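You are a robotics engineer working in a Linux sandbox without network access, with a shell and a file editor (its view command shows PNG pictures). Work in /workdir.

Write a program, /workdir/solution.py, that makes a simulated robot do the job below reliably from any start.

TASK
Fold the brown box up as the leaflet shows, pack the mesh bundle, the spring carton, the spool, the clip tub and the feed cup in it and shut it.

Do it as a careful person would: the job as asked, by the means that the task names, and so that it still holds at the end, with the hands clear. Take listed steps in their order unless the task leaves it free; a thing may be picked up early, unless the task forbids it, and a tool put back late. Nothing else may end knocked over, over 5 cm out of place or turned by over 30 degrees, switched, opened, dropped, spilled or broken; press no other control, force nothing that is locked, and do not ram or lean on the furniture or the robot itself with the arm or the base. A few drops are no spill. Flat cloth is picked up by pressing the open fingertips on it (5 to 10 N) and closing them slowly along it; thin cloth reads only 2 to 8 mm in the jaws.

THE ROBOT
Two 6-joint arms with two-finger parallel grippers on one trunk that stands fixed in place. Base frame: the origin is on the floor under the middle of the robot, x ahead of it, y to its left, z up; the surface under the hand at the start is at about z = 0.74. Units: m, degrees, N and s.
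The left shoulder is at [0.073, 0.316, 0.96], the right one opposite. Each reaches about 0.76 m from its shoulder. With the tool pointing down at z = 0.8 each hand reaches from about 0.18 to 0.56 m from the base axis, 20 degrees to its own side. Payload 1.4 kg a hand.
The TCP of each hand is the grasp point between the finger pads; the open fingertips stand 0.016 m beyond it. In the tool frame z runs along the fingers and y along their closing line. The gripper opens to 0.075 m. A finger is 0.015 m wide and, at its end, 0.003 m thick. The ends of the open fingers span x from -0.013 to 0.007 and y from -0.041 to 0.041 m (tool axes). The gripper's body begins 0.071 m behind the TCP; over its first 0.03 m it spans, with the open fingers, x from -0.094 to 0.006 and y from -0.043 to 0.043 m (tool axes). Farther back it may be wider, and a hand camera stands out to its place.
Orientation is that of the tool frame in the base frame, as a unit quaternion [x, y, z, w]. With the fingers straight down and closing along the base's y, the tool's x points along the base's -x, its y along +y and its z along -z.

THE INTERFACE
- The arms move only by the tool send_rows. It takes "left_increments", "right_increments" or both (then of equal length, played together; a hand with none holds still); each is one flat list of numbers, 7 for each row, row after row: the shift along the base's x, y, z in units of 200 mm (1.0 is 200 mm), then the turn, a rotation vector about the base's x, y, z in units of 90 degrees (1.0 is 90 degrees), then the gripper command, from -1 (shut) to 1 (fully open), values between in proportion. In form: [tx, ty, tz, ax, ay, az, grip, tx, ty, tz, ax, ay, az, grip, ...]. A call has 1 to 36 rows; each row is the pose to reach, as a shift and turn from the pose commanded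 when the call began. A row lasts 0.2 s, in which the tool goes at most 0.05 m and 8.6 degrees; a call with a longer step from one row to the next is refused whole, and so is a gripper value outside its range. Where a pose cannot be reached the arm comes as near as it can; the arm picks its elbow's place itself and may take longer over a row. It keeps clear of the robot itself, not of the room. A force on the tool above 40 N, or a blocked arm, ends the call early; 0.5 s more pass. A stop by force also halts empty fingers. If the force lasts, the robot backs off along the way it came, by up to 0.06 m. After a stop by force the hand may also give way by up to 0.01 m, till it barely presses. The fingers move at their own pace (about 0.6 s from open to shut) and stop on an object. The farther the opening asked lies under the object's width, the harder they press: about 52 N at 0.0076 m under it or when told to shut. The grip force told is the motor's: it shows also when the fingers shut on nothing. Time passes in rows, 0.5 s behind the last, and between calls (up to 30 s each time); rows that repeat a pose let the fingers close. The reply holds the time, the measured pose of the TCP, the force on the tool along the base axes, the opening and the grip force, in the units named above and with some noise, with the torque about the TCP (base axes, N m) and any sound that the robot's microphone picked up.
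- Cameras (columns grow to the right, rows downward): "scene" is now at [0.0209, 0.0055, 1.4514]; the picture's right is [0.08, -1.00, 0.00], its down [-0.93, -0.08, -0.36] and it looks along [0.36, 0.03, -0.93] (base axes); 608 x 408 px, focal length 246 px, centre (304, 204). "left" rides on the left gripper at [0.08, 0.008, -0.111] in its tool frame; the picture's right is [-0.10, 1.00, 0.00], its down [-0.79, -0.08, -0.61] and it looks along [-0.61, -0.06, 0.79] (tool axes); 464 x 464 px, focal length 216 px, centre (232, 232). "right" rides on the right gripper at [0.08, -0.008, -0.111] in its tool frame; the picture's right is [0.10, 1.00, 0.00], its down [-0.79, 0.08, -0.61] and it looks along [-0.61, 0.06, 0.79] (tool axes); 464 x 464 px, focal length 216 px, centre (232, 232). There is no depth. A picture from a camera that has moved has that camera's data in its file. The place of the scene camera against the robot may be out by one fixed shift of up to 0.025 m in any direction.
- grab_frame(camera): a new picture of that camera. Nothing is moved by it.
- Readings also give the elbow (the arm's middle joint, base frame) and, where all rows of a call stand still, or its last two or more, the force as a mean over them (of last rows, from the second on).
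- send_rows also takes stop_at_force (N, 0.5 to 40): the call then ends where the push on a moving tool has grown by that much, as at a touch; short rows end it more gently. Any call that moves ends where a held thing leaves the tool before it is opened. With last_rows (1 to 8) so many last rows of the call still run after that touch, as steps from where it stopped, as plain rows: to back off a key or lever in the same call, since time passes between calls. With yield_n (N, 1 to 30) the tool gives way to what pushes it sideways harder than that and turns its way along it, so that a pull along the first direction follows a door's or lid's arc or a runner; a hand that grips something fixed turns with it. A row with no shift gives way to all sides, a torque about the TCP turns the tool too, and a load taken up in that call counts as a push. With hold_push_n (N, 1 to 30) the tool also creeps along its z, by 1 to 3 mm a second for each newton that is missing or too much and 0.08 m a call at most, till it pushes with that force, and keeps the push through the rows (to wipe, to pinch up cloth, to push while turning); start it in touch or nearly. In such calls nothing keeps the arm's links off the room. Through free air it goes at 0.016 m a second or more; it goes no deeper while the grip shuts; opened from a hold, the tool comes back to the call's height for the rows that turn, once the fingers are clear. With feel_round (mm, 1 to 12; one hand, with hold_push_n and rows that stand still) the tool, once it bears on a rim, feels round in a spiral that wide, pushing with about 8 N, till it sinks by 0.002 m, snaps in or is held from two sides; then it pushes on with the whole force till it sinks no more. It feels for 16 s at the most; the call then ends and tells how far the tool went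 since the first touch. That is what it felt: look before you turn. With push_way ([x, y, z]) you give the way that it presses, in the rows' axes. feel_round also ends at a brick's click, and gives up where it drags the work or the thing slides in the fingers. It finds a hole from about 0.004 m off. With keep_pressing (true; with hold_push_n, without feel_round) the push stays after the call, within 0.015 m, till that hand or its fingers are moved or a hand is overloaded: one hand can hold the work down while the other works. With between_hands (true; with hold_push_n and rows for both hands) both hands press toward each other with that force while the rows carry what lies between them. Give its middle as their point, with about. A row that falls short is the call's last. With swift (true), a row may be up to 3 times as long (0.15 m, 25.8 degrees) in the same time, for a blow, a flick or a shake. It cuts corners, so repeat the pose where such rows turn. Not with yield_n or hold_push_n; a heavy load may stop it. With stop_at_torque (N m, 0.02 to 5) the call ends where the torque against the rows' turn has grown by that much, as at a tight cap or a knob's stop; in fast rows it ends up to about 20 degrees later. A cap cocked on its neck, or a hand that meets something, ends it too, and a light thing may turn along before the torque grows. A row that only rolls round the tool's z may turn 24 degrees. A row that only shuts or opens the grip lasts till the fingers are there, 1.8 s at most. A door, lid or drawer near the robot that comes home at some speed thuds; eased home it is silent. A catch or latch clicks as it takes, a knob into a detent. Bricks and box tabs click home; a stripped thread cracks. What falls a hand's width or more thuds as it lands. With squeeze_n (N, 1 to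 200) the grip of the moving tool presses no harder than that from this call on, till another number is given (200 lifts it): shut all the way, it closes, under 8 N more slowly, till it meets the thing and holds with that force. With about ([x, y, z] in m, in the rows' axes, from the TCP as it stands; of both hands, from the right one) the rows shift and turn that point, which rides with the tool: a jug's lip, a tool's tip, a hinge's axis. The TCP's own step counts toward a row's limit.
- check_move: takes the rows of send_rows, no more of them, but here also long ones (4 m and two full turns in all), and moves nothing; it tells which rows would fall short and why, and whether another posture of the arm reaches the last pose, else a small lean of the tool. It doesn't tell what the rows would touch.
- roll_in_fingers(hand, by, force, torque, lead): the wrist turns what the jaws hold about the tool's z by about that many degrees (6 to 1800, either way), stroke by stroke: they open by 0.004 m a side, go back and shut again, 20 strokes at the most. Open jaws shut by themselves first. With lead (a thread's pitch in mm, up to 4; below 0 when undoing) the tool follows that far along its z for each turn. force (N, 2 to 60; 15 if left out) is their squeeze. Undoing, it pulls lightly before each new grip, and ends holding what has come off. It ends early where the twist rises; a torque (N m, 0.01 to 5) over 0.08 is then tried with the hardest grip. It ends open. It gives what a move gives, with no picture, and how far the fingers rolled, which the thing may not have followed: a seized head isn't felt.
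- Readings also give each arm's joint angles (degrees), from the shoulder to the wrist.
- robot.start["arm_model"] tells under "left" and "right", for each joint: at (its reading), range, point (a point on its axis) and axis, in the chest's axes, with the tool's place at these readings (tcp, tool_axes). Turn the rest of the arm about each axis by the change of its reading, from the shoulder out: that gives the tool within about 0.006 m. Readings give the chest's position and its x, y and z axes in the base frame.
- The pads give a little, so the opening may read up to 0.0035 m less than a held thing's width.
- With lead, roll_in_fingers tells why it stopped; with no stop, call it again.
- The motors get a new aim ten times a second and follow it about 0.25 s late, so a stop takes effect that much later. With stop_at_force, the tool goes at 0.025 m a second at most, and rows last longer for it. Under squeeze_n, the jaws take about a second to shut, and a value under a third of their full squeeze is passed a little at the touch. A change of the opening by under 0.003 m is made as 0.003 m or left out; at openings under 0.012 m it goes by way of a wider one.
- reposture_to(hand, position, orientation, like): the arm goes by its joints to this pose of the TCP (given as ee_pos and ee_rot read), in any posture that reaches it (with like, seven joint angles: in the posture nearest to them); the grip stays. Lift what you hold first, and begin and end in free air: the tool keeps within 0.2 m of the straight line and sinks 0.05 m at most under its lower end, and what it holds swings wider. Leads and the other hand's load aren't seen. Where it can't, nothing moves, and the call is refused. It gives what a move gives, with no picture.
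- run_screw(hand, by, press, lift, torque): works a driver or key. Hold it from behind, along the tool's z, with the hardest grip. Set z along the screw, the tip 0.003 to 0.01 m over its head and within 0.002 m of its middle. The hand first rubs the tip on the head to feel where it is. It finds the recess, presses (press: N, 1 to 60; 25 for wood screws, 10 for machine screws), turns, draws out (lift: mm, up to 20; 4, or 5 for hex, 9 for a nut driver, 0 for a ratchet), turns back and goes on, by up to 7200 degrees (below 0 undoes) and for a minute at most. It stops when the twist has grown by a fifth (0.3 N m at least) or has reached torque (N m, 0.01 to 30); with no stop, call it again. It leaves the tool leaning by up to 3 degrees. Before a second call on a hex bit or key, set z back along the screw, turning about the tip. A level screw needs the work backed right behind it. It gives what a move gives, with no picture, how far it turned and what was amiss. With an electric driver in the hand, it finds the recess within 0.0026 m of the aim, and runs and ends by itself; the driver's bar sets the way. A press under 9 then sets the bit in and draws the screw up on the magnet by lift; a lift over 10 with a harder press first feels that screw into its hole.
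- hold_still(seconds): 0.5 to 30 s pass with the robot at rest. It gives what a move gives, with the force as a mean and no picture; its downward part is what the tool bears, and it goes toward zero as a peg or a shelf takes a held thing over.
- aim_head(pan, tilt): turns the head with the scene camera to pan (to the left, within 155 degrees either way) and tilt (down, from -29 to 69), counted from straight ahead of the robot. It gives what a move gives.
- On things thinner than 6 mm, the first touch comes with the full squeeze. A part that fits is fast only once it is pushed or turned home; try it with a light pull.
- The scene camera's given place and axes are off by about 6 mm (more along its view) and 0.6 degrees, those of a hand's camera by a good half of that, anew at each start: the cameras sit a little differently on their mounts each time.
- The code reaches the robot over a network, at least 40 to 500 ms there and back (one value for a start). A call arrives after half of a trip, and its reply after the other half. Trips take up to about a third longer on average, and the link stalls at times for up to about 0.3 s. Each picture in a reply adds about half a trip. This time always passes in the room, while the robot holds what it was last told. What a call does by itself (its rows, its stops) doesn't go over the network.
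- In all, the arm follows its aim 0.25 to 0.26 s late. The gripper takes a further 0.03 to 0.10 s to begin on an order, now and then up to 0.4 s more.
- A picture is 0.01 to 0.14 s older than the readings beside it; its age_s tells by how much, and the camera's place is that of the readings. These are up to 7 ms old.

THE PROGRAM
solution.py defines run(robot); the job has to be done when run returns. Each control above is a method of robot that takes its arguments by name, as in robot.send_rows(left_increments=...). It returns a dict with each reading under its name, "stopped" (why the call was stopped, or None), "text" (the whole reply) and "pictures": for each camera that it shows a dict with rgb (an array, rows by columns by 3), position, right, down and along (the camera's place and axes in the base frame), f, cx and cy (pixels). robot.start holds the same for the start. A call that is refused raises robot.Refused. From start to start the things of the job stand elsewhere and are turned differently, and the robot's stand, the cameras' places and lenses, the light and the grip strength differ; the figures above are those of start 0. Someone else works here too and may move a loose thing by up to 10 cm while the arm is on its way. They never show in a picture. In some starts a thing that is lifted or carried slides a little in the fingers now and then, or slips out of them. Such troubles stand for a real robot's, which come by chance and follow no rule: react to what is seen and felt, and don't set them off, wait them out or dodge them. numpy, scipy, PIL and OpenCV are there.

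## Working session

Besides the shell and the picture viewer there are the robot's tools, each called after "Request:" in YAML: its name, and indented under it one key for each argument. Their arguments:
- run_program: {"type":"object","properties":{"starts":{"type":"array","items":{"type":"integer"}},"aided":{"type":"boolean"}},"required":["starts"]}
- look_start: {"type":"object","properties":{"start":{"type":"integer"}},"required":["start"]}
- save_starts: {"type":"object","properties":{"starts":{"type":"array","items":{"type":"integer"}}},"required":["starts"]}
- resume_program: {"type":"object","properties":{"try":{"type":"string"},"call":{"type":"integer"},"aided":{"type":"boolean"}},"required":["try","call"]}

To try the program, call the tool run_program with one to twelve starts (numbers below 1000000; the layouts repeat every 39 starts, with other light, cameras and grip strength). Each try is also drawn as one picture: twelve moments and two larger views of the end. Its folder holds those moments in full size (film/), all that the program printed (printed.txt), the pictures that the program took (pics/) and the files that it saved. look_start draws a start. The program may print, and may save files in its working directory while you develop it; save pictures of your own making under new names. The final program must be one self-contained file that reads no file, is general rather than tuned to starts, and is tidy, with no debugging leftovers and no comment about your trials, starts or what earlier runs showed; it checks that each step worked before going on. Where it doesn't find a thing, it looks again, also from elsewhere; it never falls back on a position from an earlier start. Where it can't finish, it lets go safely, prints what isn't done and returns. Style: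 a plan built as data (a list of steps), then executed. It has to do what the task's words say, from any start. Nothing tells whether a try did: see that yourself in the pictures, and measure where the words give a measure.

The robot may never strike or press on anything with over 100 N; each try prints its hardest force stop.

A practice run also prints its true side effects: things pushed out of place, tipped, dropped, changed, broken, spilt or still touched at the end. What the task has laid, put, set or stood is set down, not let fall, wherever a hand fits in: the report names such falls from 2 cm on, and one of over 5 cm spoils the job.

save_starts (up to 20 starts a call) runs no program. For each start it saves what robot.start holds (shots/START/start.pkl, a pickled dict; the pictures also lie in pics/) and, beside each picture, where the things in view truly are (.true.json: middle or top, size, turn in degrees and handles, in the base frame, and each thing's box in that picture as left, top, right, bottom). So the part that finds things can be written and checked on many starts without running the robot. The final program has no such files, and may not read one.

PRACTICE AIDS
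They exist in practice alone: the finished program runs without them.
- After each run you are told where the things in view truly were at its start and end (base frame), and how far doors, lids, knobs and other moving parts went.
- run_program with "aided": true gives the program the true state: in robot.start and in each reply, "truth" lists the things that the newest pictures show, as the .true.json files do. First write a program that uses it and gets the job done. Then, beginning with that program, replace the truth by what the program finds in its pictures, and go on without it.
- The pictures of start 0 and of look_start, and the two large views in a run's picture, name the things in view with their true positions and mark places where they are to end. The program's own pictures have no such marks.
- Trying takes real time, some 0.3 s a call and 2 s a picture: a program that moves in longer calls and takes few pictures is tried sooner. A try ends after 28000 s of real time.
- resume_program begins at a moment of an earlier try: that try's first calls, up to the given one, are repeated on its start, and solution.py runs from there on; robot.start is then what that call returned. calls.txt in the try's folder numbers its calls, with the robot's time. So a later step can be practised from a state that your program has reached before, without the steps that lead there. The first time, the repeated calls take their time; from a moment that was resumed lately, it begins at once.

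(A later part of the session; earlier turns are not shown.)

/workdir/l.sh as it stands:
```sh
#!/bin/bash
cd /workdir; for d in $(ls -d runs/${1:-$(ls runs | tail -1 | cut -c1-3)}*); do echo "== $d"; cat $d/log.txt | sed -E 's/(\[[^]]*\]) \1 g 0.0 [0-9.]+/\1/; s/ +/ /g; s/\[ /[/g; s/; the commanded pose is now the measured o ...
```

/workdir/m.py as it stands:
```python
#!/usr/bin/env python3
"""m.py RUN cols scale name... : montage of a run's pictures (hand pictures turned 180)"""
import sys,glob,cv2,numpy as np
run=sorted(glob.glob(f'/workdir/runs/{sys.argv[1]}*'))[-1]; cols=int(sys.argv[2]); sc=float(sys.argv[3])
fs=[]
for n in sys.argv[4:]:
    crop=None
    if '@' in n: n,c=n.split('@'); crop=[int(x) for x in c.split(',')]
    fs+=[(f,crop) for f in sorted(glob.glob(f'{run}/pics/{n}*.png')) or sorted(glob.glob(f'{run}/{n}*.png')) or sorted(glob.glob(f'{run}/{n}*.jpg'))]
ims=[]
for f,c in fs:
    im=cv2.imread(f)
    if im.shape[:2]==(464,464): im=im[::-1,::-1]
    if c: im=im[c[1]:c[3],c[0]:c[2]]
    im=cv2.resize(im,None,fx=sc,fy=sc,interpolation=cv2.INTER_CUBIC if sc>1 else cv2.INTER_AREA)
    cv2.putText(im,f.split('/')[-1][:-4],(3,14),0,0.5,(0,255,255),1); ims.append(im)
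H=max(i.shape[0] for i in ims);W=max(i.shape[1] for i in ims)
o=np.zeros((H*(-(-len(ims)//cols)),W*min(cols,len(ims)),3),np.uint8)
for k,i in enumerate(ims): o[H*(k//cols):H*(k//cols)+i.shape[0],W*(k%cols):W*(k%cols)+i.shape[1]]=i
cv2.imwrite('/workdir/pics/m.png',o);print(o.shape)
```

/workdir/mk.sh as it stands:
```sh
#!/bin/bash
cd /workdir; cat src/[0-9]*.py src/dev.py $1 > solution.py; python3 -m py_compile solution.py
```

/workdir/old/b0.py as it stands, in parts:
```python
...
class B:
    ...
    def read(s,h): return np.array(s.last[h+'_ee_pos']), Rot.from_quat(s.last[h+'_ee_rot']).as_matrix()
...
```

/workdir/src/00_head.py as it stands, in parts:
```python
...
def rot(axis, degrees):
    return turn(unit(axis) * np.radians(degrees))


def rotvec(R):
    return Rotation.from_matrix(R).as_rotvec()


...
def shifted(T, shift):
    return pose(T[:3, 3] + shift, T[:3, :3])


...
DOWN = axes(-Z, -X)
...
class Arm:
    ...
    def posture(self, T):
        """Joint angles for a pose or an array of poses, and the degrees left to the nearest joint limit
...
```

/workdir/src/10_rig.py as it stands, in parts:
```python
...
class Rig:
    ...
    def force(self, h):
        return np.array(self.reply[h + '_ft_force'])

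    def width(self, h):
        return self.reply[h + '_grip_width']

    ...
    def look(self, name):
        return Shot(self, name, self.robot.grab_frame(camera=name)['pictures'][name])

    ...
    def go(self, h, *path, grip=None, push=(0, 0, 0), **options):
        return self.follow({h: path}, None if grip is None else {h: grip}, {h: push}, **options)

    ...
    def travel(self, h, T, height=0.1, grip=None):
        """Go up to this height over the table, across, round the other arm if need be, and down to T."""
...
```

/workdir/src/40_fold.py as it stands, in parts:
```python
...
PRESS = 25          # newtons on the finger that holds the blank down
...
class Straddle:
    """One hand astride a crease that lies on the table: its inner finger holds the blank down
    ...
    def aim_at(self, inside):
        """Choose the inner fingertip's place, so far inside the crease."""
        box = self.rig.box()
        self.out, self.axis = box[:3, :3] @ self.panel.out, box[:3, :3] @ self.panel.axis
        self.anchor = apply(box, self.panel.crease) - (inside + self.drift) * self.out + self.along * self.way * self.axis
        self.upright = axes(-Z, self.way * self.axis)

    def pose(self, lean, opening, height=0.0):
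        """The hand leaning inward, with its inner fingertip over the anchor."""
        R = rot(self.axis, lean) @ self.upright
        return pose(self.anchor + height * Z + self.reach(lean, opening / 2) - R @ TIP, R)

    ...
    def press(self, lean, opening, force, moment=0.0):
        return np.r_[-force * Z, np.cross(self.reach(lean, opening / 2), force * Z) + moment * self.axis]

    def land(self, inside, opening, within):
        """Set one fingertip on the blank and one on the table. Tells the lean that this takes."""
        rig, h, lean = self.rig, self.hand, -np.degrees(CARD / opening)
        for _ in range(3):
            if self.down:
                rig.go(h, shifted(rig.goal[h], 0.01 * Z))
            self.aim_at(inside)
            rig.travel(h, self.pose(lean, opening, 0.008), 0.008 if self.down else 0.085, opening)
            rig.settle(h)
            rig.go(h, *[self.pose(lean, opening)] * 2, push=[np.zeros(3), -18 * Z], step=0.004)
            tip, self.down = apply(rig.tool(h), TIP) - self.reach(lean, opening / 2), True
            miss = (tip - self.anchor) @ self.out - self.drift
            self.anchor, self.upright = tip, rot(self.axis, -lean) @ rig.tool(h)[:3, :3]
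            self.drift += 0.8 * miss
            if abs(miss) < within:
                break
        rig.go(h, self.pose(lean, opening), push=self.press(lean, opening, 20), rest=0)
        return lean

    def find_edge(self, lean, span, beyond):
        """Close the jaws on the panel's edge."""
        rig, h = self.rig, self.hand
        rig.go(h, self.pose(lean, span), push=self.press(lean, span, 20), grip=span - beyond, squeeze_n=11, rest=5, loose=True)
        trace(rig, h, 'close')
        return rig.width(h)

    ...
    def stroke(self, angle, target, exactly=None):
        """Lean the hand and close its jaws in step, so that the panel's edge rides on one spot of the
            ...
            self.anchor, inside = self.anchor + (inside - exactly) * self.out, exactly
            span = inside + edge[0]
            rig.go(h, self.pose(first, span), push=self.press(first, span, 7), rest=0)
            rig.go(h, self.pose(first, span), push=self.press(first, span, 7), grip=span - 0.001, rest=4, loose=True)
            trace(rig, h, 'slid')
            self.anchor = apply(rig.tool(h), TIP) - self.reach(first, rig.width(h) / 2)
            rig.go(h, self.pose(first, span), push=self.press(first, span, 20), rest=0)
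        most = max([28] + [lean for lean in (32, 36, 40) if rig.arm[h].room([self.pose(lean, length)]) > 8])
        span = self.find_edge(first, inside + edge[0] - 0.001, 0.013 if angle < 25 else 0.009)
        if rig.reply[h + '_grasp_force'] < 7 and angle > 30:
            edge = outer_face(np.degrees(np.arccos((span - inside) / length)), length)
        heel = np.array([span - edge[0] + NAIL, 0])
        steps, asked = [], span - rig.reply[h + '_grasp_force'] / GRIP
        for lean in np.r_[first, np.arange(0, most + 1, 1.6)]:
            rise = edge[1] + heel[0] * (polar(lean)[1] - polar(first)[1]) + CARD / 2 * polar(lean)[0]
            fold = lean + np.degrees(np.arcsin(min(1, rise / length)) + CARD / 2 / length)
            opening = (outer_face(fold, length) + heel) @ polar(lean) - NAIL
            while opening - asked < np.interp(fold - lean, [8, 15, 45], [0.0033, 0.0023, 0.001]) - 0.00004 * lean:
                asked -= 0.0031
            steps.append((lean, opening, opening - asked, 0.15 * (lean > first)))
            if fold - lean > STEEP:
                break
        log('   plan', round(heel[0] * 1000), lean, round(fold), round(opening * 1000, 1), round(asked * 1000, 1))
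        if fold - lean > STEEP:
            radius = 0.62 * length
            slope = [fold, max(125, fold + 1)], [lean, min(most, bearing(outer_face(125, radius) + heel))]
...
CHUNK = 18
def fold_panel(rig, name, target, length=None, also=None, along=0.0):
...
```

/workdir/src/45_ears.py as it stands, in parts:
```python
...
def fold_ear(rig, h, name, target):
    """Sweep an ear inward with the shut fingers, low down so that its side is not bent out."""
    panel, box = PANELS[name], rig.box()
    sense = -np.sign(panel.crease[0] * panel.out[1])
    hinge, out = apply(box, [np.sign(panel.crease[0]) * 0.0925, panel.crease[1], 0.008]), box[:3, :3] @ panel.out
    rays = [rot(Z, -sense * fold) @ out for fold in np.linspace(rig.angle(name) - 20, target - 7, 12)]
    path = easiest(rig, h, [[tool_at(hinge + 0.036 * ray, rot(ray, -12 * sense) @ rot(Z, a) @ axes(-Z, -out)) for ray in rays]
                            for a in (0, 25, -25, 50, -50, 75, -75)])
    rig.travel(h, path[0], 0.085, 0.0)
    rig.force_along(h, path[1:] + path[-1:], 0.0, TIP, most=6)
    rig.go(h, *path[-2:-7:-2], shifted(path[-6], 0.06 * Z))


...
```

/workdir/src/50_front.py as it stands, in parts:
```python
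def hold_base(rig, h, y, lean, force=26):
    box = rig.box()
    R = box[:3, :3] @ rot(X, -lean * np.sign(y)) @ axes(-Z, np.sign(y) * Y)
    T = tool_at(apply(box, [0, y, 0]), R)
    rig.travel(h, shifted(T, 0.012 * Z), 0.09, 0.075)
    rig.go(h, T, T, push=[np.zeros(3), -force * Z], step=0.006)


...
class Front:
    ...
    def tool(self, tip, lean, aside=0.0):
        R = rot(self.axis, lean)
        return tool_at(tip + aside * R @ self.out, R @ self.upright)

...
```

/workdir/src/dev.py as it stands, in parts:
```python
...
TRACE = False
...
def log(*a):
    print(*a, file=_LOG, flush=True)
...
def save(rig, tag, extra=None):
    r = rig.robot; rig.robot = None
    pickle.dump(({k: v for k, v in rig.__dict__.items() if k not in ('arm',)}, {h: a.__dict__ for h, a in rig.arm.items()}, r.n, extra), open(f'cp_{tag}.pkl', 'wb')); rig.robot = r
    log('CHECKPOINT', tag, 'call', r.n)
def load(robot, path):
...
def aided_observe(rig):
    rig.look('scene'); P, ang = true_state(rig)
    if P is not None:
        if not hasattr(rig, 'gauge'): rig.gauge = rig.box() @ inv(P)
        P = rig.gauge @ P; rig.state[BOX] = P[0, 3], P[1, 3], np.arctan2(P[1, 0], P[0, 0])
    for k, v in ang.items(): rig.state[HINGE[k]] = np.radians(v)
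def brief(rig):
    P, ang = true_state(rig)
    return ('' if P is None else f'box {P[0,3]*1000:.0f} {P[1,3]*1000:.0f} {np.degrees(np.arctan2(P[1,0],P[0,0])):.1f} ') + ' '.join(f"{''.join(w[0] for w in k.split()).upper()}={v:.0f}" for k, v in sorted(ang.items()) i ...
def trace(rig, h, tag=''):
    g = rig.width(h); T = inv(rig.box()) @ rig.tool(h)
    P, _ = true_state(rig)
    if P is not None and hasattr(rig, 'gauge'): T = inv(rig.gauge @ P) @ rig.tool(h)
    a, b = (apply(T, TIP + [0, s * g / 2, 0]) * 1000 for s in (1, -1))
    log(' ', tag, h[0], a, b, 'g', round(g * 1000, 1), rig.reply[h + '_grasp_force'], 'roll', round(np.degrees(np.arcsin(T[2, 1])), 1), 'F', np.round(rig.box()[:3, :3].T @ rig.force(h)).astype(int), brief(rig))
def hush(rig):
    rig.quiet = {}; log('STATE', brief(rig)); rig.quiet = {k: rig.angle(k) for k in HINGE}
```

```bash
cd /workdir && ./l.sh
```

```text
== runs/078_start25
STATE box 396 137 -179.8 FW=21 IW=63 LBE=-3 LFE=81 LS=80 LF=89 RBE=-8 RFE=82 RLW=75 RS=83
 start l [51.8 -122.4 7.9] [51.3 -72.2 63.6] g 74.9 0.0 -48.0 F [-5 -2 -4] box 396 137 -179.8 
 shut l [49.6 -86.4 31.3] [49.6 -73.6 31.9] g 12.8 29.2 -2.6 F [-1 0 13] box 396 137 -179.6 FW=90 IW=126 LFE=90 LS=86 RFE=90 RS=86 WT=30
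 shut l [49.6 -86.3 31.3] [49.6 -75.1 31.8] g 11.2 32.3 -2.4 F [-1 0 13] box 396 137 -179.6 FW=90 IW=125 LFE=90 LS=87 RFE=90 RS=87 WT=37
 shut l [49.8 -86.2 31.6] [49.8 -76.9 32. ] g 9.3 54.5 -2.1 F [-1 0 13] box 396 137 -179.6 FW=91 IW=125 LFE=90 LS=87 RFE=90 RS=87 WT=45
CHECKPOINT over call 398
 down l [48.5 -86.8 13. ] [48.7 -68.9 13. ] g 17.9 3.1 -0.0 F [3 0 5] box 396 137 -179.6 FW=90 IW=123 LFE=90 LS=87 RFE=90 RS=87 WT=41
 shut l [48.4 -87.1 12.7] [48.4 -74.3 12.7] g 12.8 8.4 -0.2 F [0 0 4] box 396 137 -179.6 FW=91 IW=123 LFE=90 LS=87 RFE=90 RS=87 WT=49
 shut l [48.5 -86.4 12.1] [48.5 -77.8 12.1] g 8.6 28.1 0.0 F [-2 1 4] box 396 137 -179.6 FW=91 IW=122 LFE=90 LS=87 RFE=90 RS=87 WT=57
 shut l [48.2 -87. 11.5] [48.2 -77.4 11.6] g 9.6 9.9 -0.3 F [-2 2 2] box 396 137 -179.6 FW=91 IW=121 LFE=90 LS=88 RFE=90 RS=88 WT=56
CHECKPOINT clamp call 406
 pitch 18 4 18.1 [-68.3 -82.5 64.5] l [50.2 -87. 12.1] [50.2 -77.7 12.1] g 9.3 8.0 0.0 F [1 1 4] box 396 137 -179.6 FW=91 IW=120 LFE=90 LS=88 RFE=90 RS=88 WT=58
 pitch 22 4 21.9 [-71.2 -82.7 56.6] l [50.6 -87.1 12.2] [50.6 -78.1 12.2] g 9.0 7.0 -0.1 F [3 1 4] box 396 137 -179.6 FW=91 IW=120 LFE=90 LS=88 RFE=90 RS=88 WT=59
 pitch 26 4 25.4 [-74. -82.5 53.5] l [51.4 -86.9 16.6] [51.4 -77.9 16.5] g 9.0 7.1 0.3 F [9 -1 7] box 397 138 -180.0 FW=91 IW=119 LFE=90 LS=88 RFE=90 RS=88 WT=60
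 pitch 28 10 28.1 [-74.1 -82.3 52.5] l [52.9 -87.1 21.5] [52.9 -78.1 21.4] g 9.0 7.1 0.6 F [9 0 15] box 397 138 -180.0 FW=91 IW=118 LFE=90 LS=88 RFE=90 RS=88 WT=61
 pitch 28 16 28.4 [-74.2 -82.3 51.5] l [52.9 -87.2 21.1] [52.9 -78.2 21. ] g 9.0 7.4 0.4 F [6 1 20] box 397 138 -180.0 FW=90 IW=114 LFE=90 LS=88 RFE=90 RS=88 WT=66
 pitch 28 22 28.7 [-74.3 -82.3 49.8] l [53. -87.5 20. ] [53.1 -78.2 20. ] g 9.3 8.6 0.2 F [2 1 26] box 397 138 -180.0 FW=90 IW=106 LFE=90 LS=88 RFE=90 RS=88 WT=74
 ! 413 send_rows ['heard: click, click'] | None
 pitch 28 28 29.6 [-71.7 -83.1 43.7] l [56. -88.3 15.9] [56. -79. 15.9] g 9.3 8.8 0.1 F [2 1 29] box 397 138 -180.0 FW=90 IW=100 LFE=90 LS=89 RFE=90 RS=89 WT=81
CHECKPOINT pressed call 414
18:28
```

```bash
cd /workdir
cat > e.py <<'E'
def run(robot):
    global TRACE
    rig = load(robot,'078*/cp_pressed.pkl'); aided_observe(rig); hush(rig)
    h, o = 'left', 'right'
    rig.go(h, rig.tool(h), rest=0); rig.go(h, rig.goal[h], grip=0.03, rest=3, loose=True)
    rig.go(h, shifted(rig.goal[h], 0.06 * Z)); aided_observe(rig); log(brief(rig))
    T = rig.goal[o]; rig.go(o, T, shifted(T, -0.06 * T[:3, 2])); rig.travel(o, pose([0.27, -0.2, 0.88], DOWN))
    hold_base(rig, h, -0.03, 25); aided_observe(rig); log(brief(rig)); rig.look(h)
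    for e in ('left', 'right'):
        fold_ear(rig, o, e + ' back ear', 160); aided_observe(rig); log(brief(rig))
    T = rig.goal[h]; rig.go(h, T, shifted(T, -0.07 * T[:3, 2])); rig.travel(h, pose([0.27, 0.3, 0.88], DOWN))
    save(rig, 'backears')
    fold_panel(rig, 'left lid wing', 125); aided_observe(rig); log(brief(rig))
    save(rig, 'wings')
E
./mk.sh e.py
```

```text
(no output)
```

Request:
resume_program:
  try: "078_start25"
  call: 414
  aided: true

```text
start 25: the program ran to its end; ended at 822 s after 60 calls; force stops 0; side effects: none; picture: runs/079_start25/film.png
truly, at the start (base frame, m): brown box middle [0.378, 0.141, 0.741], turned -178.0 degrees; mesh bundle middle [0.301, 0.398, 0.75], turned -98.0 degrees; brown box inside top [0.379, 0.139, 0.743], turned -178.0 degrees; spring carton middle [0.365, -0.343, 0.753], turned -99.0 degrees; spool middle [0.402, 0.428, 0.752], turned 62.0 degrees; clip tub middle [0.54, 0.387, 0.754], turned -44.0 degrees; feed cup middle [0.518, -0.258, 0.755], turned 28.0 degrees; brown box wall top middle [0.375, 0.274, 0.741], turned to -0.0 degrees (shut 90.0, open 0.0); brown box inner wall middle [0.374, 0.299, 0.741], turned to 0.0 degrees (shut 90.0, open 0.0); brown box front wall middle [0.376, 0.249, 0.741], turned to -0.0 degrees (shut 90.0, open 0.0); brown box right front ear middle [0.263, 0.248, 0.741], turned to -0.0 degrees (shut 90.0, open 0.0); brown box right side middle [0.265, 0.138, 0.741], turned to 0.0 degrees (shut 90.0, open 0.0); brown box left front ear middle [0.488, 0.254, 0.741], turned to -0.0 degrees (shut 90.0, open 0.0); brown box left side middle [0.492, 0.144, 0.741], turned to 0.0 degrees (shut 90.0, open 0.0); brown box lid flap middle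 [0.387, -0.169, 0.741], turned to 0.0 degrees (shut 90.0, open 0.0); brown box back wall middle [0.381, 0.033, 0.741], turned to -0.0 degrees (shut 90.0, open 0.0)
truly, at the end (base frame, m): brown box middle [0.399, 0.138, 0.742], turned -180.0 degrees; mesh bundle middle [0.301, 0.398, 0.75], turned -98.0 degrees; brown box inside top [0.399, 0.136, 0.743], turned -180.0 degrees; clip tub middle [0.54, 0.387, 0.754], turned -44.0 degrees; feed cup middle [0.518, -0.258, 0.755], turned 28.0 degrees; brown box left lid wing middle [0.503, -0.076, 0.742], turned to 1.9 degrees (shut 90.0, open 0.0); brown box left back ear middle [0.492, 0.031, 0.763], turned to -0.6 degrees (shut 90.0, open 0.0); brown box lid middle [0.4, -0.073, 0.741], turned to 0.2 degrees (shut 90.0, open 0.0); brown box lid flap middle [0.4, -0.155, 0.759], turned to 89.3 degrees (shut 90.0, open 0.0); brown box back wall middle [0.4, 0.03, 0.742], turned to -0.2 degrees (shut 90.0, open 0.0); brown box wall top middle [0.399, 0.222, 0.785], turned to 79.7 degrees (shut 90.0, open 0.0); brown box front wall middle [0.399, 0.225, 0.763], turned to 89.4 degrees (shut 90.0, open 0.0); brown box inner wall middle [0.399, 0.218, 0.765], turned to 99.2 degrees (shut 90.0, open 0.0); brown box right lid wing middle [0.308, -0.076, 0.757], turned to 74.6 degrees (shut 90.0, open 0.0); brown box right side middle [0.307, 0.138, 0.763], turned to 88.6 degrees (shut 90.0, open 0.0); box leaflet middle [0.696, 0.02, 0.873], turned -90.0 degrees
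truly, parts that move: brown box wall top turns from 90 (shut) to 0 (open) degrees: -0 at the start, -0 to 81.4 on the way, 79.7 at the end; brown box inner wall turns from 90 (shut) to 0 (open) degrees: 0 at the start, 0 to 125.8 on the way, 99.2 at the end; brown box front wall turns from 90 (shut) to 0 (open) degrees: -0 at the start, -0 to 90.7 on the way, 89.4 at the end; brown box right front ear turns from 90 (shut) to 0 (open) degrees: -0 at the start, -0 to 90.2 on the way, 89.5 at the end; brown box right side turns from 90 (shut) to 0 (open) degrees: 0 at the start, 0 to 88.7 on the way, 88.6 at the end; brown box left front ear turns from 90 (shut) to 0 (open) degrees: -0 at the start, -0 to 90.2 on the way, 89.5 at the end; brown box left side turns from 90 (shut) to 0 (open) degrees: 0 at the start, 0 to 88.7 on the way, 88.6 at the end; brown box lid flap turns from 90 (shut) to 0 (open) degrees: 0 at the start, 0 to 89.3 on the way, 89.3 at the end
```

```bash
cd /workdir && ./l.sh; ./m.py 079 2 1 '*_left' film/11
```

```text
== runs/079_start25
STATE box 397 138 -180.0 FW=90 IW=100 LBE=-3 LFE=90 LS=89 LF=89 RBE=-8 RFE=90 RLW=75 RS=89 WT=81
box 397 138 180.0 
box 397 138 -180.0 
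 rooms [-55.3 -73.5 -41.8 -92.6 -61.5 -109.1 -41.7]
 ! 430 send_rows ['right hand out of reach, approached as far as the arm can: row 1 (row 1: joint 6 at its end (1 is at the shoulder); short by 0.013 m and 5.0 degrees)'] | None
 ! 431 send_rows ['right hand out of reach, approached as far as the arm can: row 4 (row 4: joint 6 at its end (1 is at the shoulder); short by 0.005 m and 4.0 degrees)'] | None
box 397 138 -180.0 LBE=-1
 rooms [-28.8 -1.7 -56.9 -4.5 -51.6 -10.6 -24. ]
box 397 138 180.0 LBE=-1 RBE=87
CHECKPOINT backears call 452
left lid wing right 1 24.62660743341224
 close r [-79.9 216.3 -5.3] [-121.1 216.9 -8.1] g 41.3 8.8 3.9 F [0 0 20] box 398 138 -179.8 LBE=-1 RBE=87
 plan 9 40.0 50 38.0 36.3
 [26. 40. 3. 15.] r [-77.5 215.6 -4.8] [-109.7 215.9 10.2] g 35.5 0.1 -24.9 F [0 0 22] box 398 138 -180.0 LBE=-1 RBE=87
 [40. 38. 2. 15.] r [-76.5 215.5 -4.6] [-103.7 215.8 17.7] g 35.2 0.0 -39.4 F [0 0 20] box 398 138 -180.0 LBE=-1 RBE=87
 rest box 398 138 180.0 LBE=-1 RBE=87
 close r [-79.4 215.3 -5.4] [-121.9 215.4 -8.1] g 42.6 11.8 3.6 F [4 3 18] box 400 138 -179.8 LBE=-1 RBE=87
 plan 10 40.0 52 38.8 37.0
 [26. 41. 4. 15.] r [-77.6 215.5 -4.8] [-110. 215.7 10.3] g 35.8 0.0 -25.1 F [-1 0 21] box 399 138 -179.8 LBE=-1 LLW=2 RBE=87
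 [40. 39. 2. 15.] r [-76.7 215.1 -4.6] [-104.1 215.4 18. ] g 35.5 0.1 -39.5 F [-2 -1 19] box 399 138 -179.8 LBE=-1 LLW=2 RBE=87
 rest box 399 138 -179.8 LBE=-1 LLW=2 RBE=87
box 399 138 -179.8 LBE=-1 LLW=2 RBE=87
CHECKPOINT wings call 474
18:32
(464, 1280, 3)
```

```bash
cd /workdir && cat > e.py <<'E'
def run(robot):
    global TRACE, CHUNK
    rig = load(robot,'079*/cp_backears.pkl'); aided_observe(rig); hush(rig); CHUNK = 2
    s = Straddle(rig, 'left lid wing', 0.035); h = s.hand
    log(s.hand, s.way, rig.arm[h].posture(s.pose(0, 0.04))[0])
    play = s.play
    def p(steps, *a, **k):
        return play(steps[:10], *a, **k)
    s.play = p
    go = rig.go
    def g(*a, **k):
        r = go(*a, **k)
        if not s.down: trace(rig, h, 'go')
        return r
    rig.go = g
    s.let_go = lambda *a: rig.look(h)
    s.stroke(0, 120)
E
./mk.sh e.py
```

```text
(no output)
```

Request:
resume_program:
  try: "079_start25"
  call: 452
  aided: true

```text
start 25: the program ran to its end; ended at 795 s after 14 calls; force stops 0; side effects: spares lid is still touched; picture: runs/080_start25/film.png
truly, at the start (base frame, m): brown box middle [0.378, 0.141, 0.741], turned -178.0 degrees; mesh bundle middle [0.301, 0.398, 0.75], turned -98.0 degrees; brown box inside top [0.379, 0.139, 0.743], turned -178.0 degrees; spring carton middle [0.365, -0.343, 0.753], turned -99.0 degrees; spool middle [0.402, 0.428, 0.752], turned 62.0 degrees; clip tub middle [0.54, 0.387, 0.754], turned -44.0 degrees; feed cup middle [0.518, -0.258, 0.755], turned 28.0 degrees; brown box wall top middle [0.375, 0.274, 0.741], turned to -0.0 degrees (shut 90.0, open 0.0); brown box inner wall middle [0.374, 0.299, 0.741], turned to 0.0 degrees (shut 90.0, open 0.0);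 brown box front wall middle [0.376, 0.249, 0.741], turned to -0.0 degrees (shut 90.0, open 0.0); brown box right front ear middle [0.263, 0.248, 0.741], turned to -0.0 degrees (shut 90.0, open 0.0); brown box right side middle [0.265, 0.138, 0.741], turned to 0.0 degrees (shut 90.0, open 0.0); brown box left front ear middle [0.488, 0.254, 0.741], turned to -0.0 degrees (shut 90.0, open 0.0); brown box left side middle [0.492, 0.144, 0.741], turned to 0.0 degrees (shut 90.0, open 0.0); brown box lid flap middle [0.387, -0.169, 0.741], turned to 0.0 degrees (shut 90.0, open 0.0); brown box back wall middle [0.381, 0.033, 0.741], turned to -0.0 degrees (shut 90.0, open 0.0)
truly, at the end (base frame, m): brown box middle [0.398, 0.138, 0.742], turned 180.0 degrees; mesh bundle middle [0.301, 0.398, 0.75], turned -98.0 degrees; brown box inside top [0.398, 0.136, 0.743], turned 180.0 degrees; clip tub middle [0.54, 0.387, 0.754], turned -44.0 degrees; brown box left lid wing middle [0.502, -0.076, 0.742], turned to 0.4 degrees (shut 90.0, open 0.0); brown box lid middle [0.398, -0.073, 0.741], turned to 0.2 degrees (shut 90.0, open 0.0); brown box left back ear middle [0.49, 0.03, 0.763], turned to -0.6 degrees (shut 90.0, open 0.0); brown box lid flap middle [0.398, -0.155, 0.759], turned to 89.3 degrees (shut 90.0, open 0.0); brown box back wall middle [0.398, 0.03, 0.742], turned to -0.2 degrees (shut 90.0, open 0.0); brown box right front ear middle [0.333, 0.221, 0.764], turned to 89.5 degrees (shut 90.0, open 0.0); brown box wall top middle [0.398, 0.222, 0.785], turned to 79.7 degrees (shut 90.0, open 0.0); brown box right lid wing middle [0.307, -0.076, 0.757], turned to 74.6 degrees (shut 90.0, open 0.0); brown box front wall middle [0.398, 0.225, 0.763], turned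 to 89.4 degrees (shut 90.0, open 0.0); brown box inner wall middle [0.398, 0.218, 0.765], turned to 99.2 degrees (shut 90.0, open 0.0); brown box right side middle [0.306, 0.138, 0.763], turned to 88.6 degrees (shut 90.0, open 0.0); brown box right back ear middle [0.33, 0.054, 0.764], turned to 87.3 degrees (shut 90.0, open 0.0)
truly, parts that move: brown box wall top turns from 90 (shut) to 0 (open) degrees: -0 at the start, -0 to 81.4 on the way, 79.7 at the end; brown box inner wall turns from 90 (shut) to 0 (open) degrees: 0 at the start, 0 to 99.6 on the way, 99.2 at the end; brown box front wall turns from 90 (shut) to 0 (open) degrees: -0 at the start, -0 to 89.6 on the way, 89.4 at the end; brown box right front ear turns from 90 (shut) to 0 (open) degrees: -0 at the start, -0 to 89.5 on the way, 89.5 at the end; brown box right side turns from 90 (shut) to 0 (open) degrees: 0 at the start, 0 to 88.7 on the way, 88.6 at the end; brown box left front ear turns from 90 (shut) to 0 (open) degrees: -0 at the start, -0 to -0 on the way, -0 at the end; brown box left side turns from 90 (shut) to 0 (open) degrees: 0 at the start, 0 to 88.7 on the way, 88.6 at the end; brown box lid flap turns from 90 (shut) to 0 (open) degrees: 0 at the start, 0 to 89.3 on the way, 89.3 at the end
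```

```bash
cd /workdir && ./l.sh; ./m.py 080 2 2 '*_right@120,150,360,330'; grep -h "first\|close\|plan" runs/04[01]*/log.txt | head -20
```

```text
== runs/080_start25
STATE box 397 138 180.0 FW=89 IW=99 LFE=90 LS=89 LF=89 RBE=87 RFE=90 RLW=75 RS=89 WT=80
right 1 [22.2 54.6 76.5 48.9 90. 112.8]
 go r [-84.4 213.3 19.5] [-136.2 213.2 17.4] g 51.8 0.0 2.3 F [3 1 1] box 397 138 180.0 
 go r [-79.7 215.5 -3.8] [-131.4 215.5 -6.8] g 51.8 0.0 3.3 F [4 2 15] box 397 138 180.0 
 close r [-81.1 215.7 -5. ] [-121.6 215.8 -7.6] g 40.6 11.5 3.8 F [-1 -1 17] box 398 138 -179.9 
 plan 8 40.0 49 37.5 35.1
 [0. 41. 6. 15.] r [-83.7 214.4 -5.5] [-119.9 214.5 -5.2] g 36.2 8.6 -0.5 F [-3 0 23] box 398 138 180.0 
 [3. 41. 5. 15.] r [-83.5 214.4 -5.4] [-119.3 214.5 -3.1] g 35.8 7.2 -3.7 F [-3 -2 23] box 398 138 180.0 
 [6. 40. 5. 15.] r [-82.7 214.5 -5.3] [-118.3 214.7 -1.1] g 35.8 7.0 -6.7 F [-2 0 22] box 398 138 180.0 
 [10. 40. 5. 15.] r [-82.2 214.3 -5.1] [-115.9 214.5 0.7] g 34.2 0.1 -9.8 F [-2 -1 24] box 398 138 180.0 
 [13. 40. 5. 15.] r [-81.7 214.8 -4.8] [-115. 214.9 2.8] g 34.2 0.1 -12.9 F [-1 0 23] box 398 138 180.0 
18:34
(360, 480, 3)
  close l [-132.2    4.3   -2.4] [-84.8   3.9  -1. ] g 47.4 12.8 roll -1.6 F [-1 -1 21] box 399 142 -179.5 
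  close l [-132.7    1.8   -4. ] [-84.7   1.7  -1.5] g 48.0 14.3 roll -3.0 F [-3  1 22] box 399 142 -179.4 
  close l [-132.2    3.5   -3.5] [-87.1   3.4  -1.2] g 45.1 11.5 roll -3.0 F [ 1  0 21] box 399 142 -179.5 
  close l [-131.9    2.8   -2.1] [-71.2   2.2  -0.7] g 60.8 14.2 roll -1.3 F [-2  1 21] box 399 141 -179.4 LS=12
   plan 0.018272085604984153 40 68.2758353530593
  close l [-130.1    2.3   -1.8] [-67.1   2.5  -0.7] g 63.0 13.5 roll -1.0 F [-1  1 21] box 399 141 -179.4 LS=20
   plan 0.021939154118289395 40 81.1154717185762
  close l [-121.     2.3   -1.5] [-62.4   2.6  -0.3] g 58.6 4.6 roll -1.2 F [-2  1 21] box 398 141 -179.4 LS=44
   plan 0.03102342932251052 8 70.46423257273847
```

View /workdir/pics/m.png

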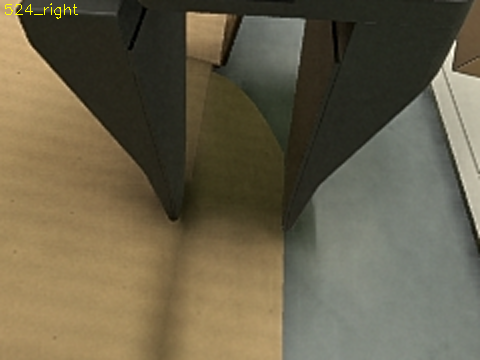

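```bash
cd /workdir && ./l.sh 040 | head -70 | cut -c1-130; ./l.sh 038 | head -30 | cut -c1-130
```

```text
== runs/040_start25
STATE box 399 142 -179.8 LF=90 RLW=75 RS=73
 land 4.4 l [-147.9 3.3 -2.3] [-88.1 3. -0.5] g 59.8 0.0 -1.8 F [0 0 20] box 399 142 -179.5 
 land 0.5 l [-144. 4.1 -2.5] [-84.2 3.6 -0.6] g 59.8 0.0 -1.8 F [1 -2 20] box 399 142 -179.5 
 close l [-132.2 4.3 -2.4] [-84.8 3.9 -1. ] g 47.4 12.8 -1.6 F [-1 -1 21] box 399 142 -179.5 
 [-3. 47. 4. 0.] l [-131.9 4.6 -2.6] [-84.9 4.3 -1.4] g 47.0 21.2 -1.6 F [2 -1 25] box 399 142 -179.5 
 [1. 47. 4. 15.] l [-130.7 4.2 -0. ] [-83.8 3.9 -1.7] g 47.0 20.2 2.1 F [-2 1 25] box 399 142 -179.5 LS=5
 [4. 47. 4. 15.] l [-129.5 4. 2.7] [-83. 3.8 -1.5] g 46.7 19.3 5.2 F [-1 0 25] box 399 142 -179.5 LS=8
 [7. 47. 4. 15.] l [-125.1 3.6 3.8] [-82.5 3.4 -1.8] g 42.9 0.1 7.4 F [-1 0 26] box 399 142 -179.6 
 [10. 47. 4. 15.] l [-124. 2.6 5.7] [-81.8 2.6 -2.1] g 42.9 0.0 10.5 F [0 0 25] box 399 142 -179.6 
rest 0.5
 land 0.2 l [-143.6 1.3 -2.3] [-84.5 1.4 -0.2] g 59.2 0.0 -2.1 F [2 -1 21] box 399 142 -179.6 
 close l [-132.7 1.8 -4. ] [-84.7 1.7 -1.5] g 48.0 14.3 -3.0 F [-3 1 22] box 399 142 -179.4 
 [-4. 48. 4. 0.] l [-131.9 1.7 -4.3] [-84.2 1.7 -2. ] g 47.7 21.5 -2.7 F [4 -2 27] box 399 142 -179.4 
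 [1. 48. 4. 15.] l [-130.8 2.2 -0.2] [-83.4 2.2 -1.6] g 47.4 20.3 1.7 F [-4 0 25] box 399 142 -179.4 LS=6
 [4. 48. 4. 15.] l [-130.1 1.9 2.3] [-82.8 1.9 -1.4] g 47.4 20.0 4.4 F [-2 0 25] box 399 142 -179.4 LS=10
 [7. 48. 4. 15.] l [-129. 1.3 4.1] [-82. 1.2 -2. ] g 47.4 17.9 7.3 F [-2 0 26] box 399 142 -179.4 LS=13
 [10. 48. 4. 15.] l [-127.2 1.1 6. ] [-80.9 1.1 -2.1] g 47.0 16.8 9.8 F [-1 1 25] box 399 142 -179.4 LS=16
 [13. 48. 4. 15.] l [-126.1 0.9 8.5] [-80.6 0.8 -1.9] g 46.7 15.7 12.8 F [-3 1 26] box 399 142 -179.4 LS=20
 [16. 48. 4. 15.] l [-124.9 0.5 10.6] [-80.3 0.6 -2.3] g 46.4 14.3 16.1 F [0 -1 26] box 399 142 -179.4 LS=23
 [19. 48. 4. 15.] l [-123.7 -0. 13. ] [-80.4 0.2 -1.9] g 45.8 11.2 19.0 F [-1 0 26] box 399 142 -179.6 LS=26
 [22. 48. 4. 15.] l [-122.1 -0. 14.9] [-80. 0.1 -2.1] g 45.4 9.4 22.0 F [0 0 26] box 399 142 -179.6 LS=30
rest 8.9
18:34
== runs/038_start25
STATE box 399 142 -179.8 LF=90 RLW=75 RS=73
left side left -1 28.86588864957772 0.3
 land l [-148.8 4. -1. ] [-88. 3.8 -0.3] g 60.8 0.4 -0.7 F [2 -1 21] box 399 142 -179.5 
 close l [-132.5 4.3 -2.5] [-87.8 3.9 -1.1] g 44.8 13.9 -1.8 F [0 -1 21] box 399 142 -179.3 
 [18. 45. 4. 15.] l [-121.6 2.3 10.2] [-83.5 2.2 -2.1] g 40.0 0.1 17.9 F [0 0 25] box 399 142 -179.4 
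 land l [-149.2 4.8 -0.9] [-87.8 4.3 -0.1] g 61.4 0.1 -0.7 F [-1 0 19] box 399 142 -179.4 
 close l [-132.2 3.9 -2.2] [-87.8 3.7 -0.9] g 44.5 11.1 -1.7 F [-4 1 21] box 400 142 -179.3 
 [30. 44. 4. 15.] l [-117. 1.2 16.5] [-83.7 1.1 -2.5] g 38.4 0.0 29.7 F [1 1 24] box 399 141 -179.4 
 leave l [-146.4 2.7 66.2] [-85. 1.6 67.7] g 61.4 0.0 -1.4 F [1 0 -2] box 399 142 -179.3 
CHECKPOINT leftside call 180
STATE box 399 142 -179.3 LF=90 RLW=75 RS=73
18:34
```

```bash
cd /workdir && cat > e.py <<'E'
def run(robot):
    global TRACE, CHUNK
    rig = load(robot,'079*/cp_backears.pkl'); aided_observe(rig); hush(rig); CHUNK = 2
    s = Straddle(rig, 'left lid wing', 0.035); h = s.hand
    for pitch in (0, -8, 8, -20, 20):
        s.aim_at(0.075); s.upright = rot(s.out, pitch) @ s.upright
        T = s.pose(0, 0.06)
        rig.travel(h, shifted(T, 0.008 * Z), 0.085 if pitch == 0 else 0.01, 0.06)
        rig.go(h, T, T, push=[np.zeros(3), -28 * Z], step=0.004, rest=2)
        out = []
        for w in (0.0565, 0.053, 0.0495, 0.046):
            rig.go(h, T, push=-28 * Z, grip=w, rest=3, loose=True); out.append((round(rig.width(h) * 1000, 1), rig.reply[h + '_grasp_force']))
        log(pitch, 'tool x z', round(rig.tool(h)[2, 0], 2), out, rig.force(h))
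        rig.go(h, T, shifted(T, 0.008 * Z), grip=0.046)
E
./mk.sh e.py
```

```text
(no output)
```

Request:
resume_program:
  try: "079_start25"
  call: 452
  aided: true

```text
start 25: the program ran to its end; ended at 854 s after 38 calls; force stops 1, the hardest at 40 N; side effects: none; picture: runs/081_start25/film.png
truly, at the start (base frame, m): brown box middle [0.378, 0.141, 0.741], turned -178.0 degrees; mesh bundle middle [0.301, 0.398, 0.75], turned -98.0 degrees; brown box inside top [0.379, 0.139, 0.743], turned -178.0 degrees; spring carton middle [0.365, -0.343, 0.753], turned -99.0 degrees; spool middle [0.402, 0.428, 0.752], turned 62.0 degrees; clip tub middle [0.54, 0.387, 0.754], turned -44.0 degrees; feed cup middle [0.518, -0.258, 0.755], turned 28.0 degrees; brown box wall top middle [0.375, 0.274, 0.741], turned to -0.0 degrees (shut 90.0, open 0.0); brown box inner wall middle [0.374, 0.299, 0.741], turned to 0.0 degrees (shut 90.0, open 0.0); brown box front wall middle [0.376, 0.249, 0.741], turned to -0.0 degrees (shut 90.0, open 0.0); brown box right front ear middle [0.263, 0.248, 0.741], turned to -0.0 degrees (shut 90.0, open 0.0); brown box right side middle [0.265, 0.138, 0.741], turned to 0.0 degrees (shut 90.0, open 0.0); brown box left front ear middle [0.488, 0.254, 0.741], turned to -0.0 degrees (shut 90.0, open 0.0); brown box left side middle [0.492, 0.144, 0.741], turned to 0.0 degrees (shut 90.0, open 0.0); brown box lid flap middle [0.387, -0.169, 0.741], turned to 0.0 degrees (shut 90.0, open 0.0); brown box back wall middle [0.381, 0.033, 0.741], turned to -0.0 degrees (shut 90.0, open 0.0)
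truly, at the end (base frame, m): brown box middle [0.402, 0.141, 0.742], turned 179.0 degrees; mesh bundle middle [0.301, 0.398, 0.75], turned -98.0 degrees; brown box inside top [0.402, 0.139, 0.743], turned 179.0 degrees; spring carton middle [0.365, -0.343, 0.753], turned -99.0 degrees; clip tub middle [0.54, 0.387, 0.754], turned -44.0 degrees; feed cup middle [0.518, -0.258, 0.755], turned 28.0 degrees; brown box lid middle [0.4, -0.071, 0.741], turned to 0.1 degrees (shut 90.0, open 0.0); brown box left lid wing middle [0.504, -0.074, 0.742], turned to 0.5 degrees (shut 90.0, open 0.0); brown box lid flap middle [0.399, -0.152, 0.759], turned to 89.2 degrees (shut 90.0, open 0.0); brown box back wall middle [0.401, 0.032, 0.742], turned to -0.1 degrees (shut 90.0, open 0.0); brown box right lid wing middle [0.309, -0.072, 0.757], turned to 74.6 degrees (shut 90.0, open 0.0); brown box left back ear middle [0.494, 0.032, 0.763], turned to -1.4 degrees (shut 90.0, open 0.0); brown box right back ear middle [0.334, 0.057, 0.764], turned to 87.2 degrees (shut 90.0, open 0.0); brown box wall top middle [0.403, 0.224, 0.785], turned to 79.6 degrees (shut 90.0, open 0.0); brown box front wall middle [0.403, 0.228, 0.763], turned to 89.4 degrees (shut 90.0, open 0.0); brown box inner wall middle [0.403, 0.22, 0.765], turned to 99.3 degrees (shut 90.0, open 0.0)
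truly, parts that move: brown box wall top turns from 90 (shut) to 0 (open) degrees: -0 at the start, -0 to 79.7 on the way, 79.6 at the end; brown box inner wall turns from 90 (shut) to 0 (open) degrees: 0 at the start, 0 to 99.3 on the way, 99.3 at the end; brown box front wall turns from 90 (shut) to 0 (open) degrees: -0 at the start, -0 to 89.4 on the way, 89.4 at the end; brown box right front ear turns from 90 (shut) to 0 (open) degrees: -0 at the start, -0 to -0 on the way, -0 at the end; brown box right side turns from 90 (shut) to 0 (open) degrees: 0 at the start, 0 to 88.6 on the way, 88.6 at the end; brown box left front ear turns from 90 (shut) to 0 (open) degrees: -0 at the start, -0 to -0 on the way, -0 at the end; brown box left side turns from 90 (shut) to 0 (open) degrees: 0 at the start, 0 to 88.6 on the way, 88.6 at the end; brown box lid flap turns from 90 (shut) to 0 (open) degrees: 0 at the start, 0 to 89.3 on the way, 89.2 at the end
```

```bash
cd /workdir && ./l.sh
```

```text
== runs/081_start25
STATE box 397 138 180.0 FW=89 IW=99 LFE=90 LS=89 LF=89 RBE=87 RFE=90 RLW=75 RS=89 WT=80
 ! 457 send_rows ['stopped in row 1 (right hand): the force on the tool passed its limit at 40 N (the readings are from after the stop)'] 
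0 tool x z 0.0 [(57.9, 5.9), (53.1, 0.1), (49.0, 0.0), (47.4, 8.3)] [-2.2 -0.4 27.4]
-8 tool x z 0.13 [(57.6, 4.2), (53.8, 4.5), (50.9, 6.9), (47.0, 7.9)] [1. -1.5 27.9]
8 tool x z -0.14 [(57.6, 4.7), (53.4, 4.0), (50.2, 3.9), (47.4, 6.7)] [0.1 1.2 27.7]
-20 tool x z 0.29 [(57.3, 3.7), (54.1, 3.5), (50.9, 4.2), (46.7, 5.0)] [-2.1 -1.9 28.3]
20 tool x z -0.33 [(57.9, 5.6), (53.8, 4.6), (50.9, 6.2), (46.7, 4.2)] [-0.8 0.6 27.2]
18:36
```

```bash
cd /workdir
cat > /tmp/ed.py <<'E'
s=open('/workdir/src/40_fold.py').read()
s=s.replace("""    def find_edge(self, lean, span, beyond):""","""    def find_edge(self, lean, span, beyond, squeeze):""")
s=s.replace("""        rig.go(h, self.pose(lean, span), push=self.press(lean, span, 20), grip=span - beyond, squeeze_n=11, rest=5, loose=True)""",
"""        rig.go(h, self.pose(lean, span), push=self.press(lean, span, PRESS + 1), grip=span - beyond, squeeze_n=squeeze, rest=5, loose=True)""")
s=s.replace("0.013 if angle < 25 else 0.009)","0.013 if angle < 25 else 0.009, 17 if angle < 8 else 12)")
s=s.replace("[0.0033, 0.0023, 0.001]","[0.002, 0.0018, 0.001]")
s=s.replace("rig.go(h, self.pose(lean, opening), push=self.press(lean, opening, 20), rest=0)\n        return lean","rig.go(h, self.pose(lean, opening), push=self.press(lean, opening, PRESS), rest=0)\n        return lean")
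open('/workdir/src/40_fold.py','w').write(s)
s=open('/workdir/src/45_ears.py').read()
s=s.replace("for a in (0, 25, -25, 50, -50, 75, -75)])","for a in (0, 25, -25, 50, -50, 75, -75, 100, -100, 125, -125, 150, -150, 180)])")
open('/workdir/src/45_ears.py','w').write(s)
E
python3 /tmp/ed.py; cat > e.py <<'E'
def run(robot):
    global TRACE, CHUNK
    rig = load(robot,'079*/cp_backears.pkl'); aided_observe(rig); hush(rig); CHUNK = 9
    h, o = 'left', 'right'
    fold_panel(rig, 'left lid wing', 125); aided_observe(rig); log(brief(rig))
    hold_base(rig, h, -0.03, 25); aided_observe(rig); log(brief(rig))
    fold_ear(rig, o, 'left back ear', 160); aided_observe(rig); log(brief(rig))
    save(rig, 'wings')
E
./mk.sh e.py
```

```text
(no output)
```

Request:
resume_program:
  try: "079_start25"
  call: 452
  aided: true

```text
start 25: the program ran to its end; ended at 846 s after 33 calls; force stops 0; side effects: spares is still touched; picture: runs/082_start25/film.png
truly, at the start (base frame, m): brown box middle [0.378, 0.141, 0.741], turned -178.0 degrees; mesh bundle middle [0.301, 0.398, 0.75], turned -98.0 degrees; brown box inside top [0.379, 0.139, 0.743], turned -178.0 degrees; spring carton middle [0.365, -0.343, 0.753], turned -99.0 degrees; spool middle [0.402, 0.428, 0.752], turned 62.0 degrees; clip tub middle [0.54, 0.387, 0.754], turned -44.0 degrees; feed cup middle [0.518, -0.258, 0.755], turned 28.0 degrees; brown box wall top middle [0.375, 0.274, 0.741], turned to -0.0 degrees (shut 90.0, open 0.0); brown box inner wall middle [0.374, 0.299, 0.741], turned to 0.0 degrees (shut 90.0, open 0.0); brown box front wall middle [0.376, 0.249, 0.741], turned to -0.0 degrees (shut 90.0, open 0.0); brown box right front ear middle [0.263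, 0.248, 0.741], turned to -0.0 degrees (shut 90.0, open 0.0); brown box right side middle [0.265, 0.138, 0.741], turned to 0.0 degrees (shut 90.0, open 0.0); brown box left front ear middle [0.488, 0.254, 0.741], turned to -0.0 degrees (shut 90.0, open 0.0); brown box left side middle [0.492, 0.144, 0.741], turned to 0.0 degrees (shut 90.0, open 0.0); brown box lid flap middle [0.387, -0.169, 0.741], turned to 0.0 degrees (shut 90.0, open 0.0); brown box back wall middle [0.381, 0.033, 0.741], turned to -0.0 degrees (shut 90.0, open 0.0)
truly, at the end (base frame, m): brown box middle [0.402, 0.138, 0.741], turned -180.0 degrees; mesh bundle middle [0.301, 0.398, 0.75], turned -98.0 degrees; brown box inside top [0.402, 0.136, 0.743], turned -180.0 degrees; spring carton middle [0.365, -0.343, 0.753], turned -99.0 degrees; spool middle [0.402, 0.428, 0.752], turned 62.0 degrees; clip tub middle [0.54, 0.387, 0.754], turned -44.0 degrees; feed cup middle [0.518, -0.258, 0.755], turned 28.0 degrees; brown box inner wall middle [0.401, 0.217, 0.765], turned to 99.3 degrees (shut 90.0, open 0.0); brown box front wall middle [0.401, 0.224, 0.763], turned to 89.4 degrees (shut 90.0, open 0.0); brown box wall top middle [0.401, 0.221, 0.785], turned to 79.6 degrees (shut 90.0, open 0.0); brown box left back ear middle [0.495, 0.031, 0.763], turned to -1.4 degrees (shut 90.0, open 0.0); brown box left front ear middle [0.466, 0.222, 0.764], turned to 89.5 degrees (shut 90.0, open 0.0); brown box back wall middle [0.402, 0.029, 0.741], turned to 0.1 degrees (shut 90.0, open 0.0); brown box right side middle [0.31, 0.137, 0.763], turned to 88.6 degrees (shut 90.0, open 0.0); brown box left side middle [0.494, 0.138, 0.763], turned to 88.5 degrees (shut 90.0, open 0.0); brown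 box right back ear middle [0.335, 0.053, 0.763], turned to 87.2 degrees (shut 90.0, open 0.0)
truly, parts that move: brown box wall top turns from 90 (shut) to 0 (open) degrees: -0 at the start, -0 to 79.7 on the way, 79.6 at the end; brown box inner wall turns from 90 (shut) to 0 (open) degrees: 0 at the start, 0 to 99.3 on the way, 99.3 at the end; brown box front wall turns from 90 (shut) to 0 (open) degrees: -0 at the start, -0 to 89.4 on the way, 89.4 at the end; brown box right front ear turns from 90 (shut) to 0 (open) degrees: -0 at the start, -0 to -0 on the way, -0 at the end; brown box right side turns from 90 (shut) to 0 (open) degrees: 0 at the start, 0 to 88.6 on the way, 88.6 at the end; brown box left front ear turns from 90 (shut) to 0 (open) degrees: -0 at the start, -0 to 89.5 on the way, 89.5 at the end; brown box left side turns from 90 (shut) to 0 (open) degrees: 0 at the start, 0 to 88.6 on the way, 88.5 at the end; brown box lid flap turns from 90 (shut) to 0 (open) degrees: 0 at the start, 0 to 89.3 on the way, 89.3 at the end
```

```bash
cd /workdir && ./l.sh
```

```text
== runs/082_start25
STATE box 397 138 180.0 FW=89 IW=99 LFE=90 LS=89 LF=89 RBE=87 RFE=90 RLW=75 RS=89 WT=80
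left lid wing right 1 24.62660743341224
 close r [-79.9 215.6 -6.1] [-121.7 215.6 -8.9] g 41.9 14.2 3.7 F [0 -2 24] box 399 138 -179.9 
 plan 9 40.0 51 38.4 35.8
 [11. 41. 3. 15.] r [-76.9 214.6 -5. ] [-115. 214.7 2.2] g 38.7 0.0 -10.7 F [-2 -1 23] box 399 138 -179.9 
 [26. 40. 1. 15.] r [-74.8 215.6 -4.6] [-109.4 215.4 11.5] g 38.1 0.0 -24.9 F [-1 0 22] box 399 138 -180.0 
 [40. 38. 3. 15.] r [-73. 216.1 -4.6] [-99.4 216.2 16.7] g 33.9 0.0 -38.8 F [0 0 20] box 399 138 -179.8 
 rest box 399 138 -179.8 
 close r [-81.7 213.4 -6.4] [-121.6 213.5 -9. ] g 40.0 15.0 3.7 F [-1 -1 24] box 401 138 -179.8 
 plan 7 40.0 49 37.1 33.7
 [11. 40. 3. 15.] r [-78.4 213.5 -5.3] [-114.6 213.6 1.7] g 36.8 0.1 -10.9 F [-1 0 23] box 401 138 -179.8 
 [26. 39. 2. 15.] r [-76.2 214.1 -5. ] [-109.2 214. 10.5] g 36.5 0.0 -25.2 F [-1 -1 23] box 401 138 -179.8 
 [40. 37. 3. 15.] r [-75.5 214.1 -5. ] [-100.3 214.1 15.2] g 32.0 0.0 -39.0 F [0 -1 20] box 401 138 -179.8 
 rest box 401 138 -179.8 
box 401 138 -179.8 
box 401 138 -179.8 
 rooms [-57.7 -75.9 -44. -95. -61.3 -111.4 -42.2 -122.4 -51.3 -126.2 -68.1 -122.3 -87.2 -108.2]
 ! 483 send_rows ['right hand out of reach, approached as far as the arm can: row 2 (row 2: joint 6 at its end (1 is at the shoulder); short by 0.004 m and 3.0 degrees)'] | None
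box 402 138 -179.8 
CHECKPOINT wings call 485
18:37
```

```bash
cd /workdir && cat > e.py <<'E'
def trial(rig, s, extra, pitch, squeeze, inside=0.009, top=6):
    h = s.hand
    aim_at = Straddle.aim_at
    def aim(inside):
        aim_at(s, inside); s.upright = rot(s.out, pitch) @ s.upright
    s.aim_at = aim
    first = s.land(inside, inside + 0.045, 0.003) - extra
    span = inside + 0.034
    rig.go(h, s.pose(first, span), push=s.press(first, span, 26), grip=span - 0.012, squeeze_n=squeeze, rest=5, loose=True)
    span = rig.width(h); out = [(round(span * 1000, 1), rig.reply[h + '_grasp_force'])]
    T0 = rig.tool(h)
    for lean in (0, 2.5, 5):
        T = s.pose(lean, span)
        rig.go(h, T, push=s.press(lean, span, 26, 0.15), step=0.004, rest=2, loose=True); rig.look(h)
        rise = np.degrees(rotvec(rig.tool(h)[:3, :3] @ T0[:3, :3].T) @ s.axis) * span / 0.035
        out.append((round(rise, 1), rig.robot.seen['left lid wing'], rig.reply[h + '_grasp_force']))
    rig.go(h, s.pose(0, span), push=s.press(0, span, 15), rest=0, loose=True)
    rig.go(h, s.pose(0, span + 0.008), push=s.press(0, span, 15), grip=span + 0.008, squeeze_n=200, rest=2, loose=True); rig.look(h)
    log(extra, pitch, squeeze, ' '.join('/'.join(f'{v:.1f}' for v in o) for o in out), 'rest', rig.robot.seen['left lid wing'])
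    aided_observe(rig)
def run(robot):
    rig = load(robot,'079*/cp_backears.pkl'); aided_observe(rig); hush(rig)
    s = Straddle(rig, 'left lid wing', 0.035); h = s.hand
    for a in ((0, 0, 16), (1, 0, 16), (2.2, 0, 16), (1, -15, 16), (1, 15, 16), (1, -30, 16), (1, 30, 16)):
        trial(rig, s, *a)
E
./mk.sh e.py
```

```text
(no output)
```

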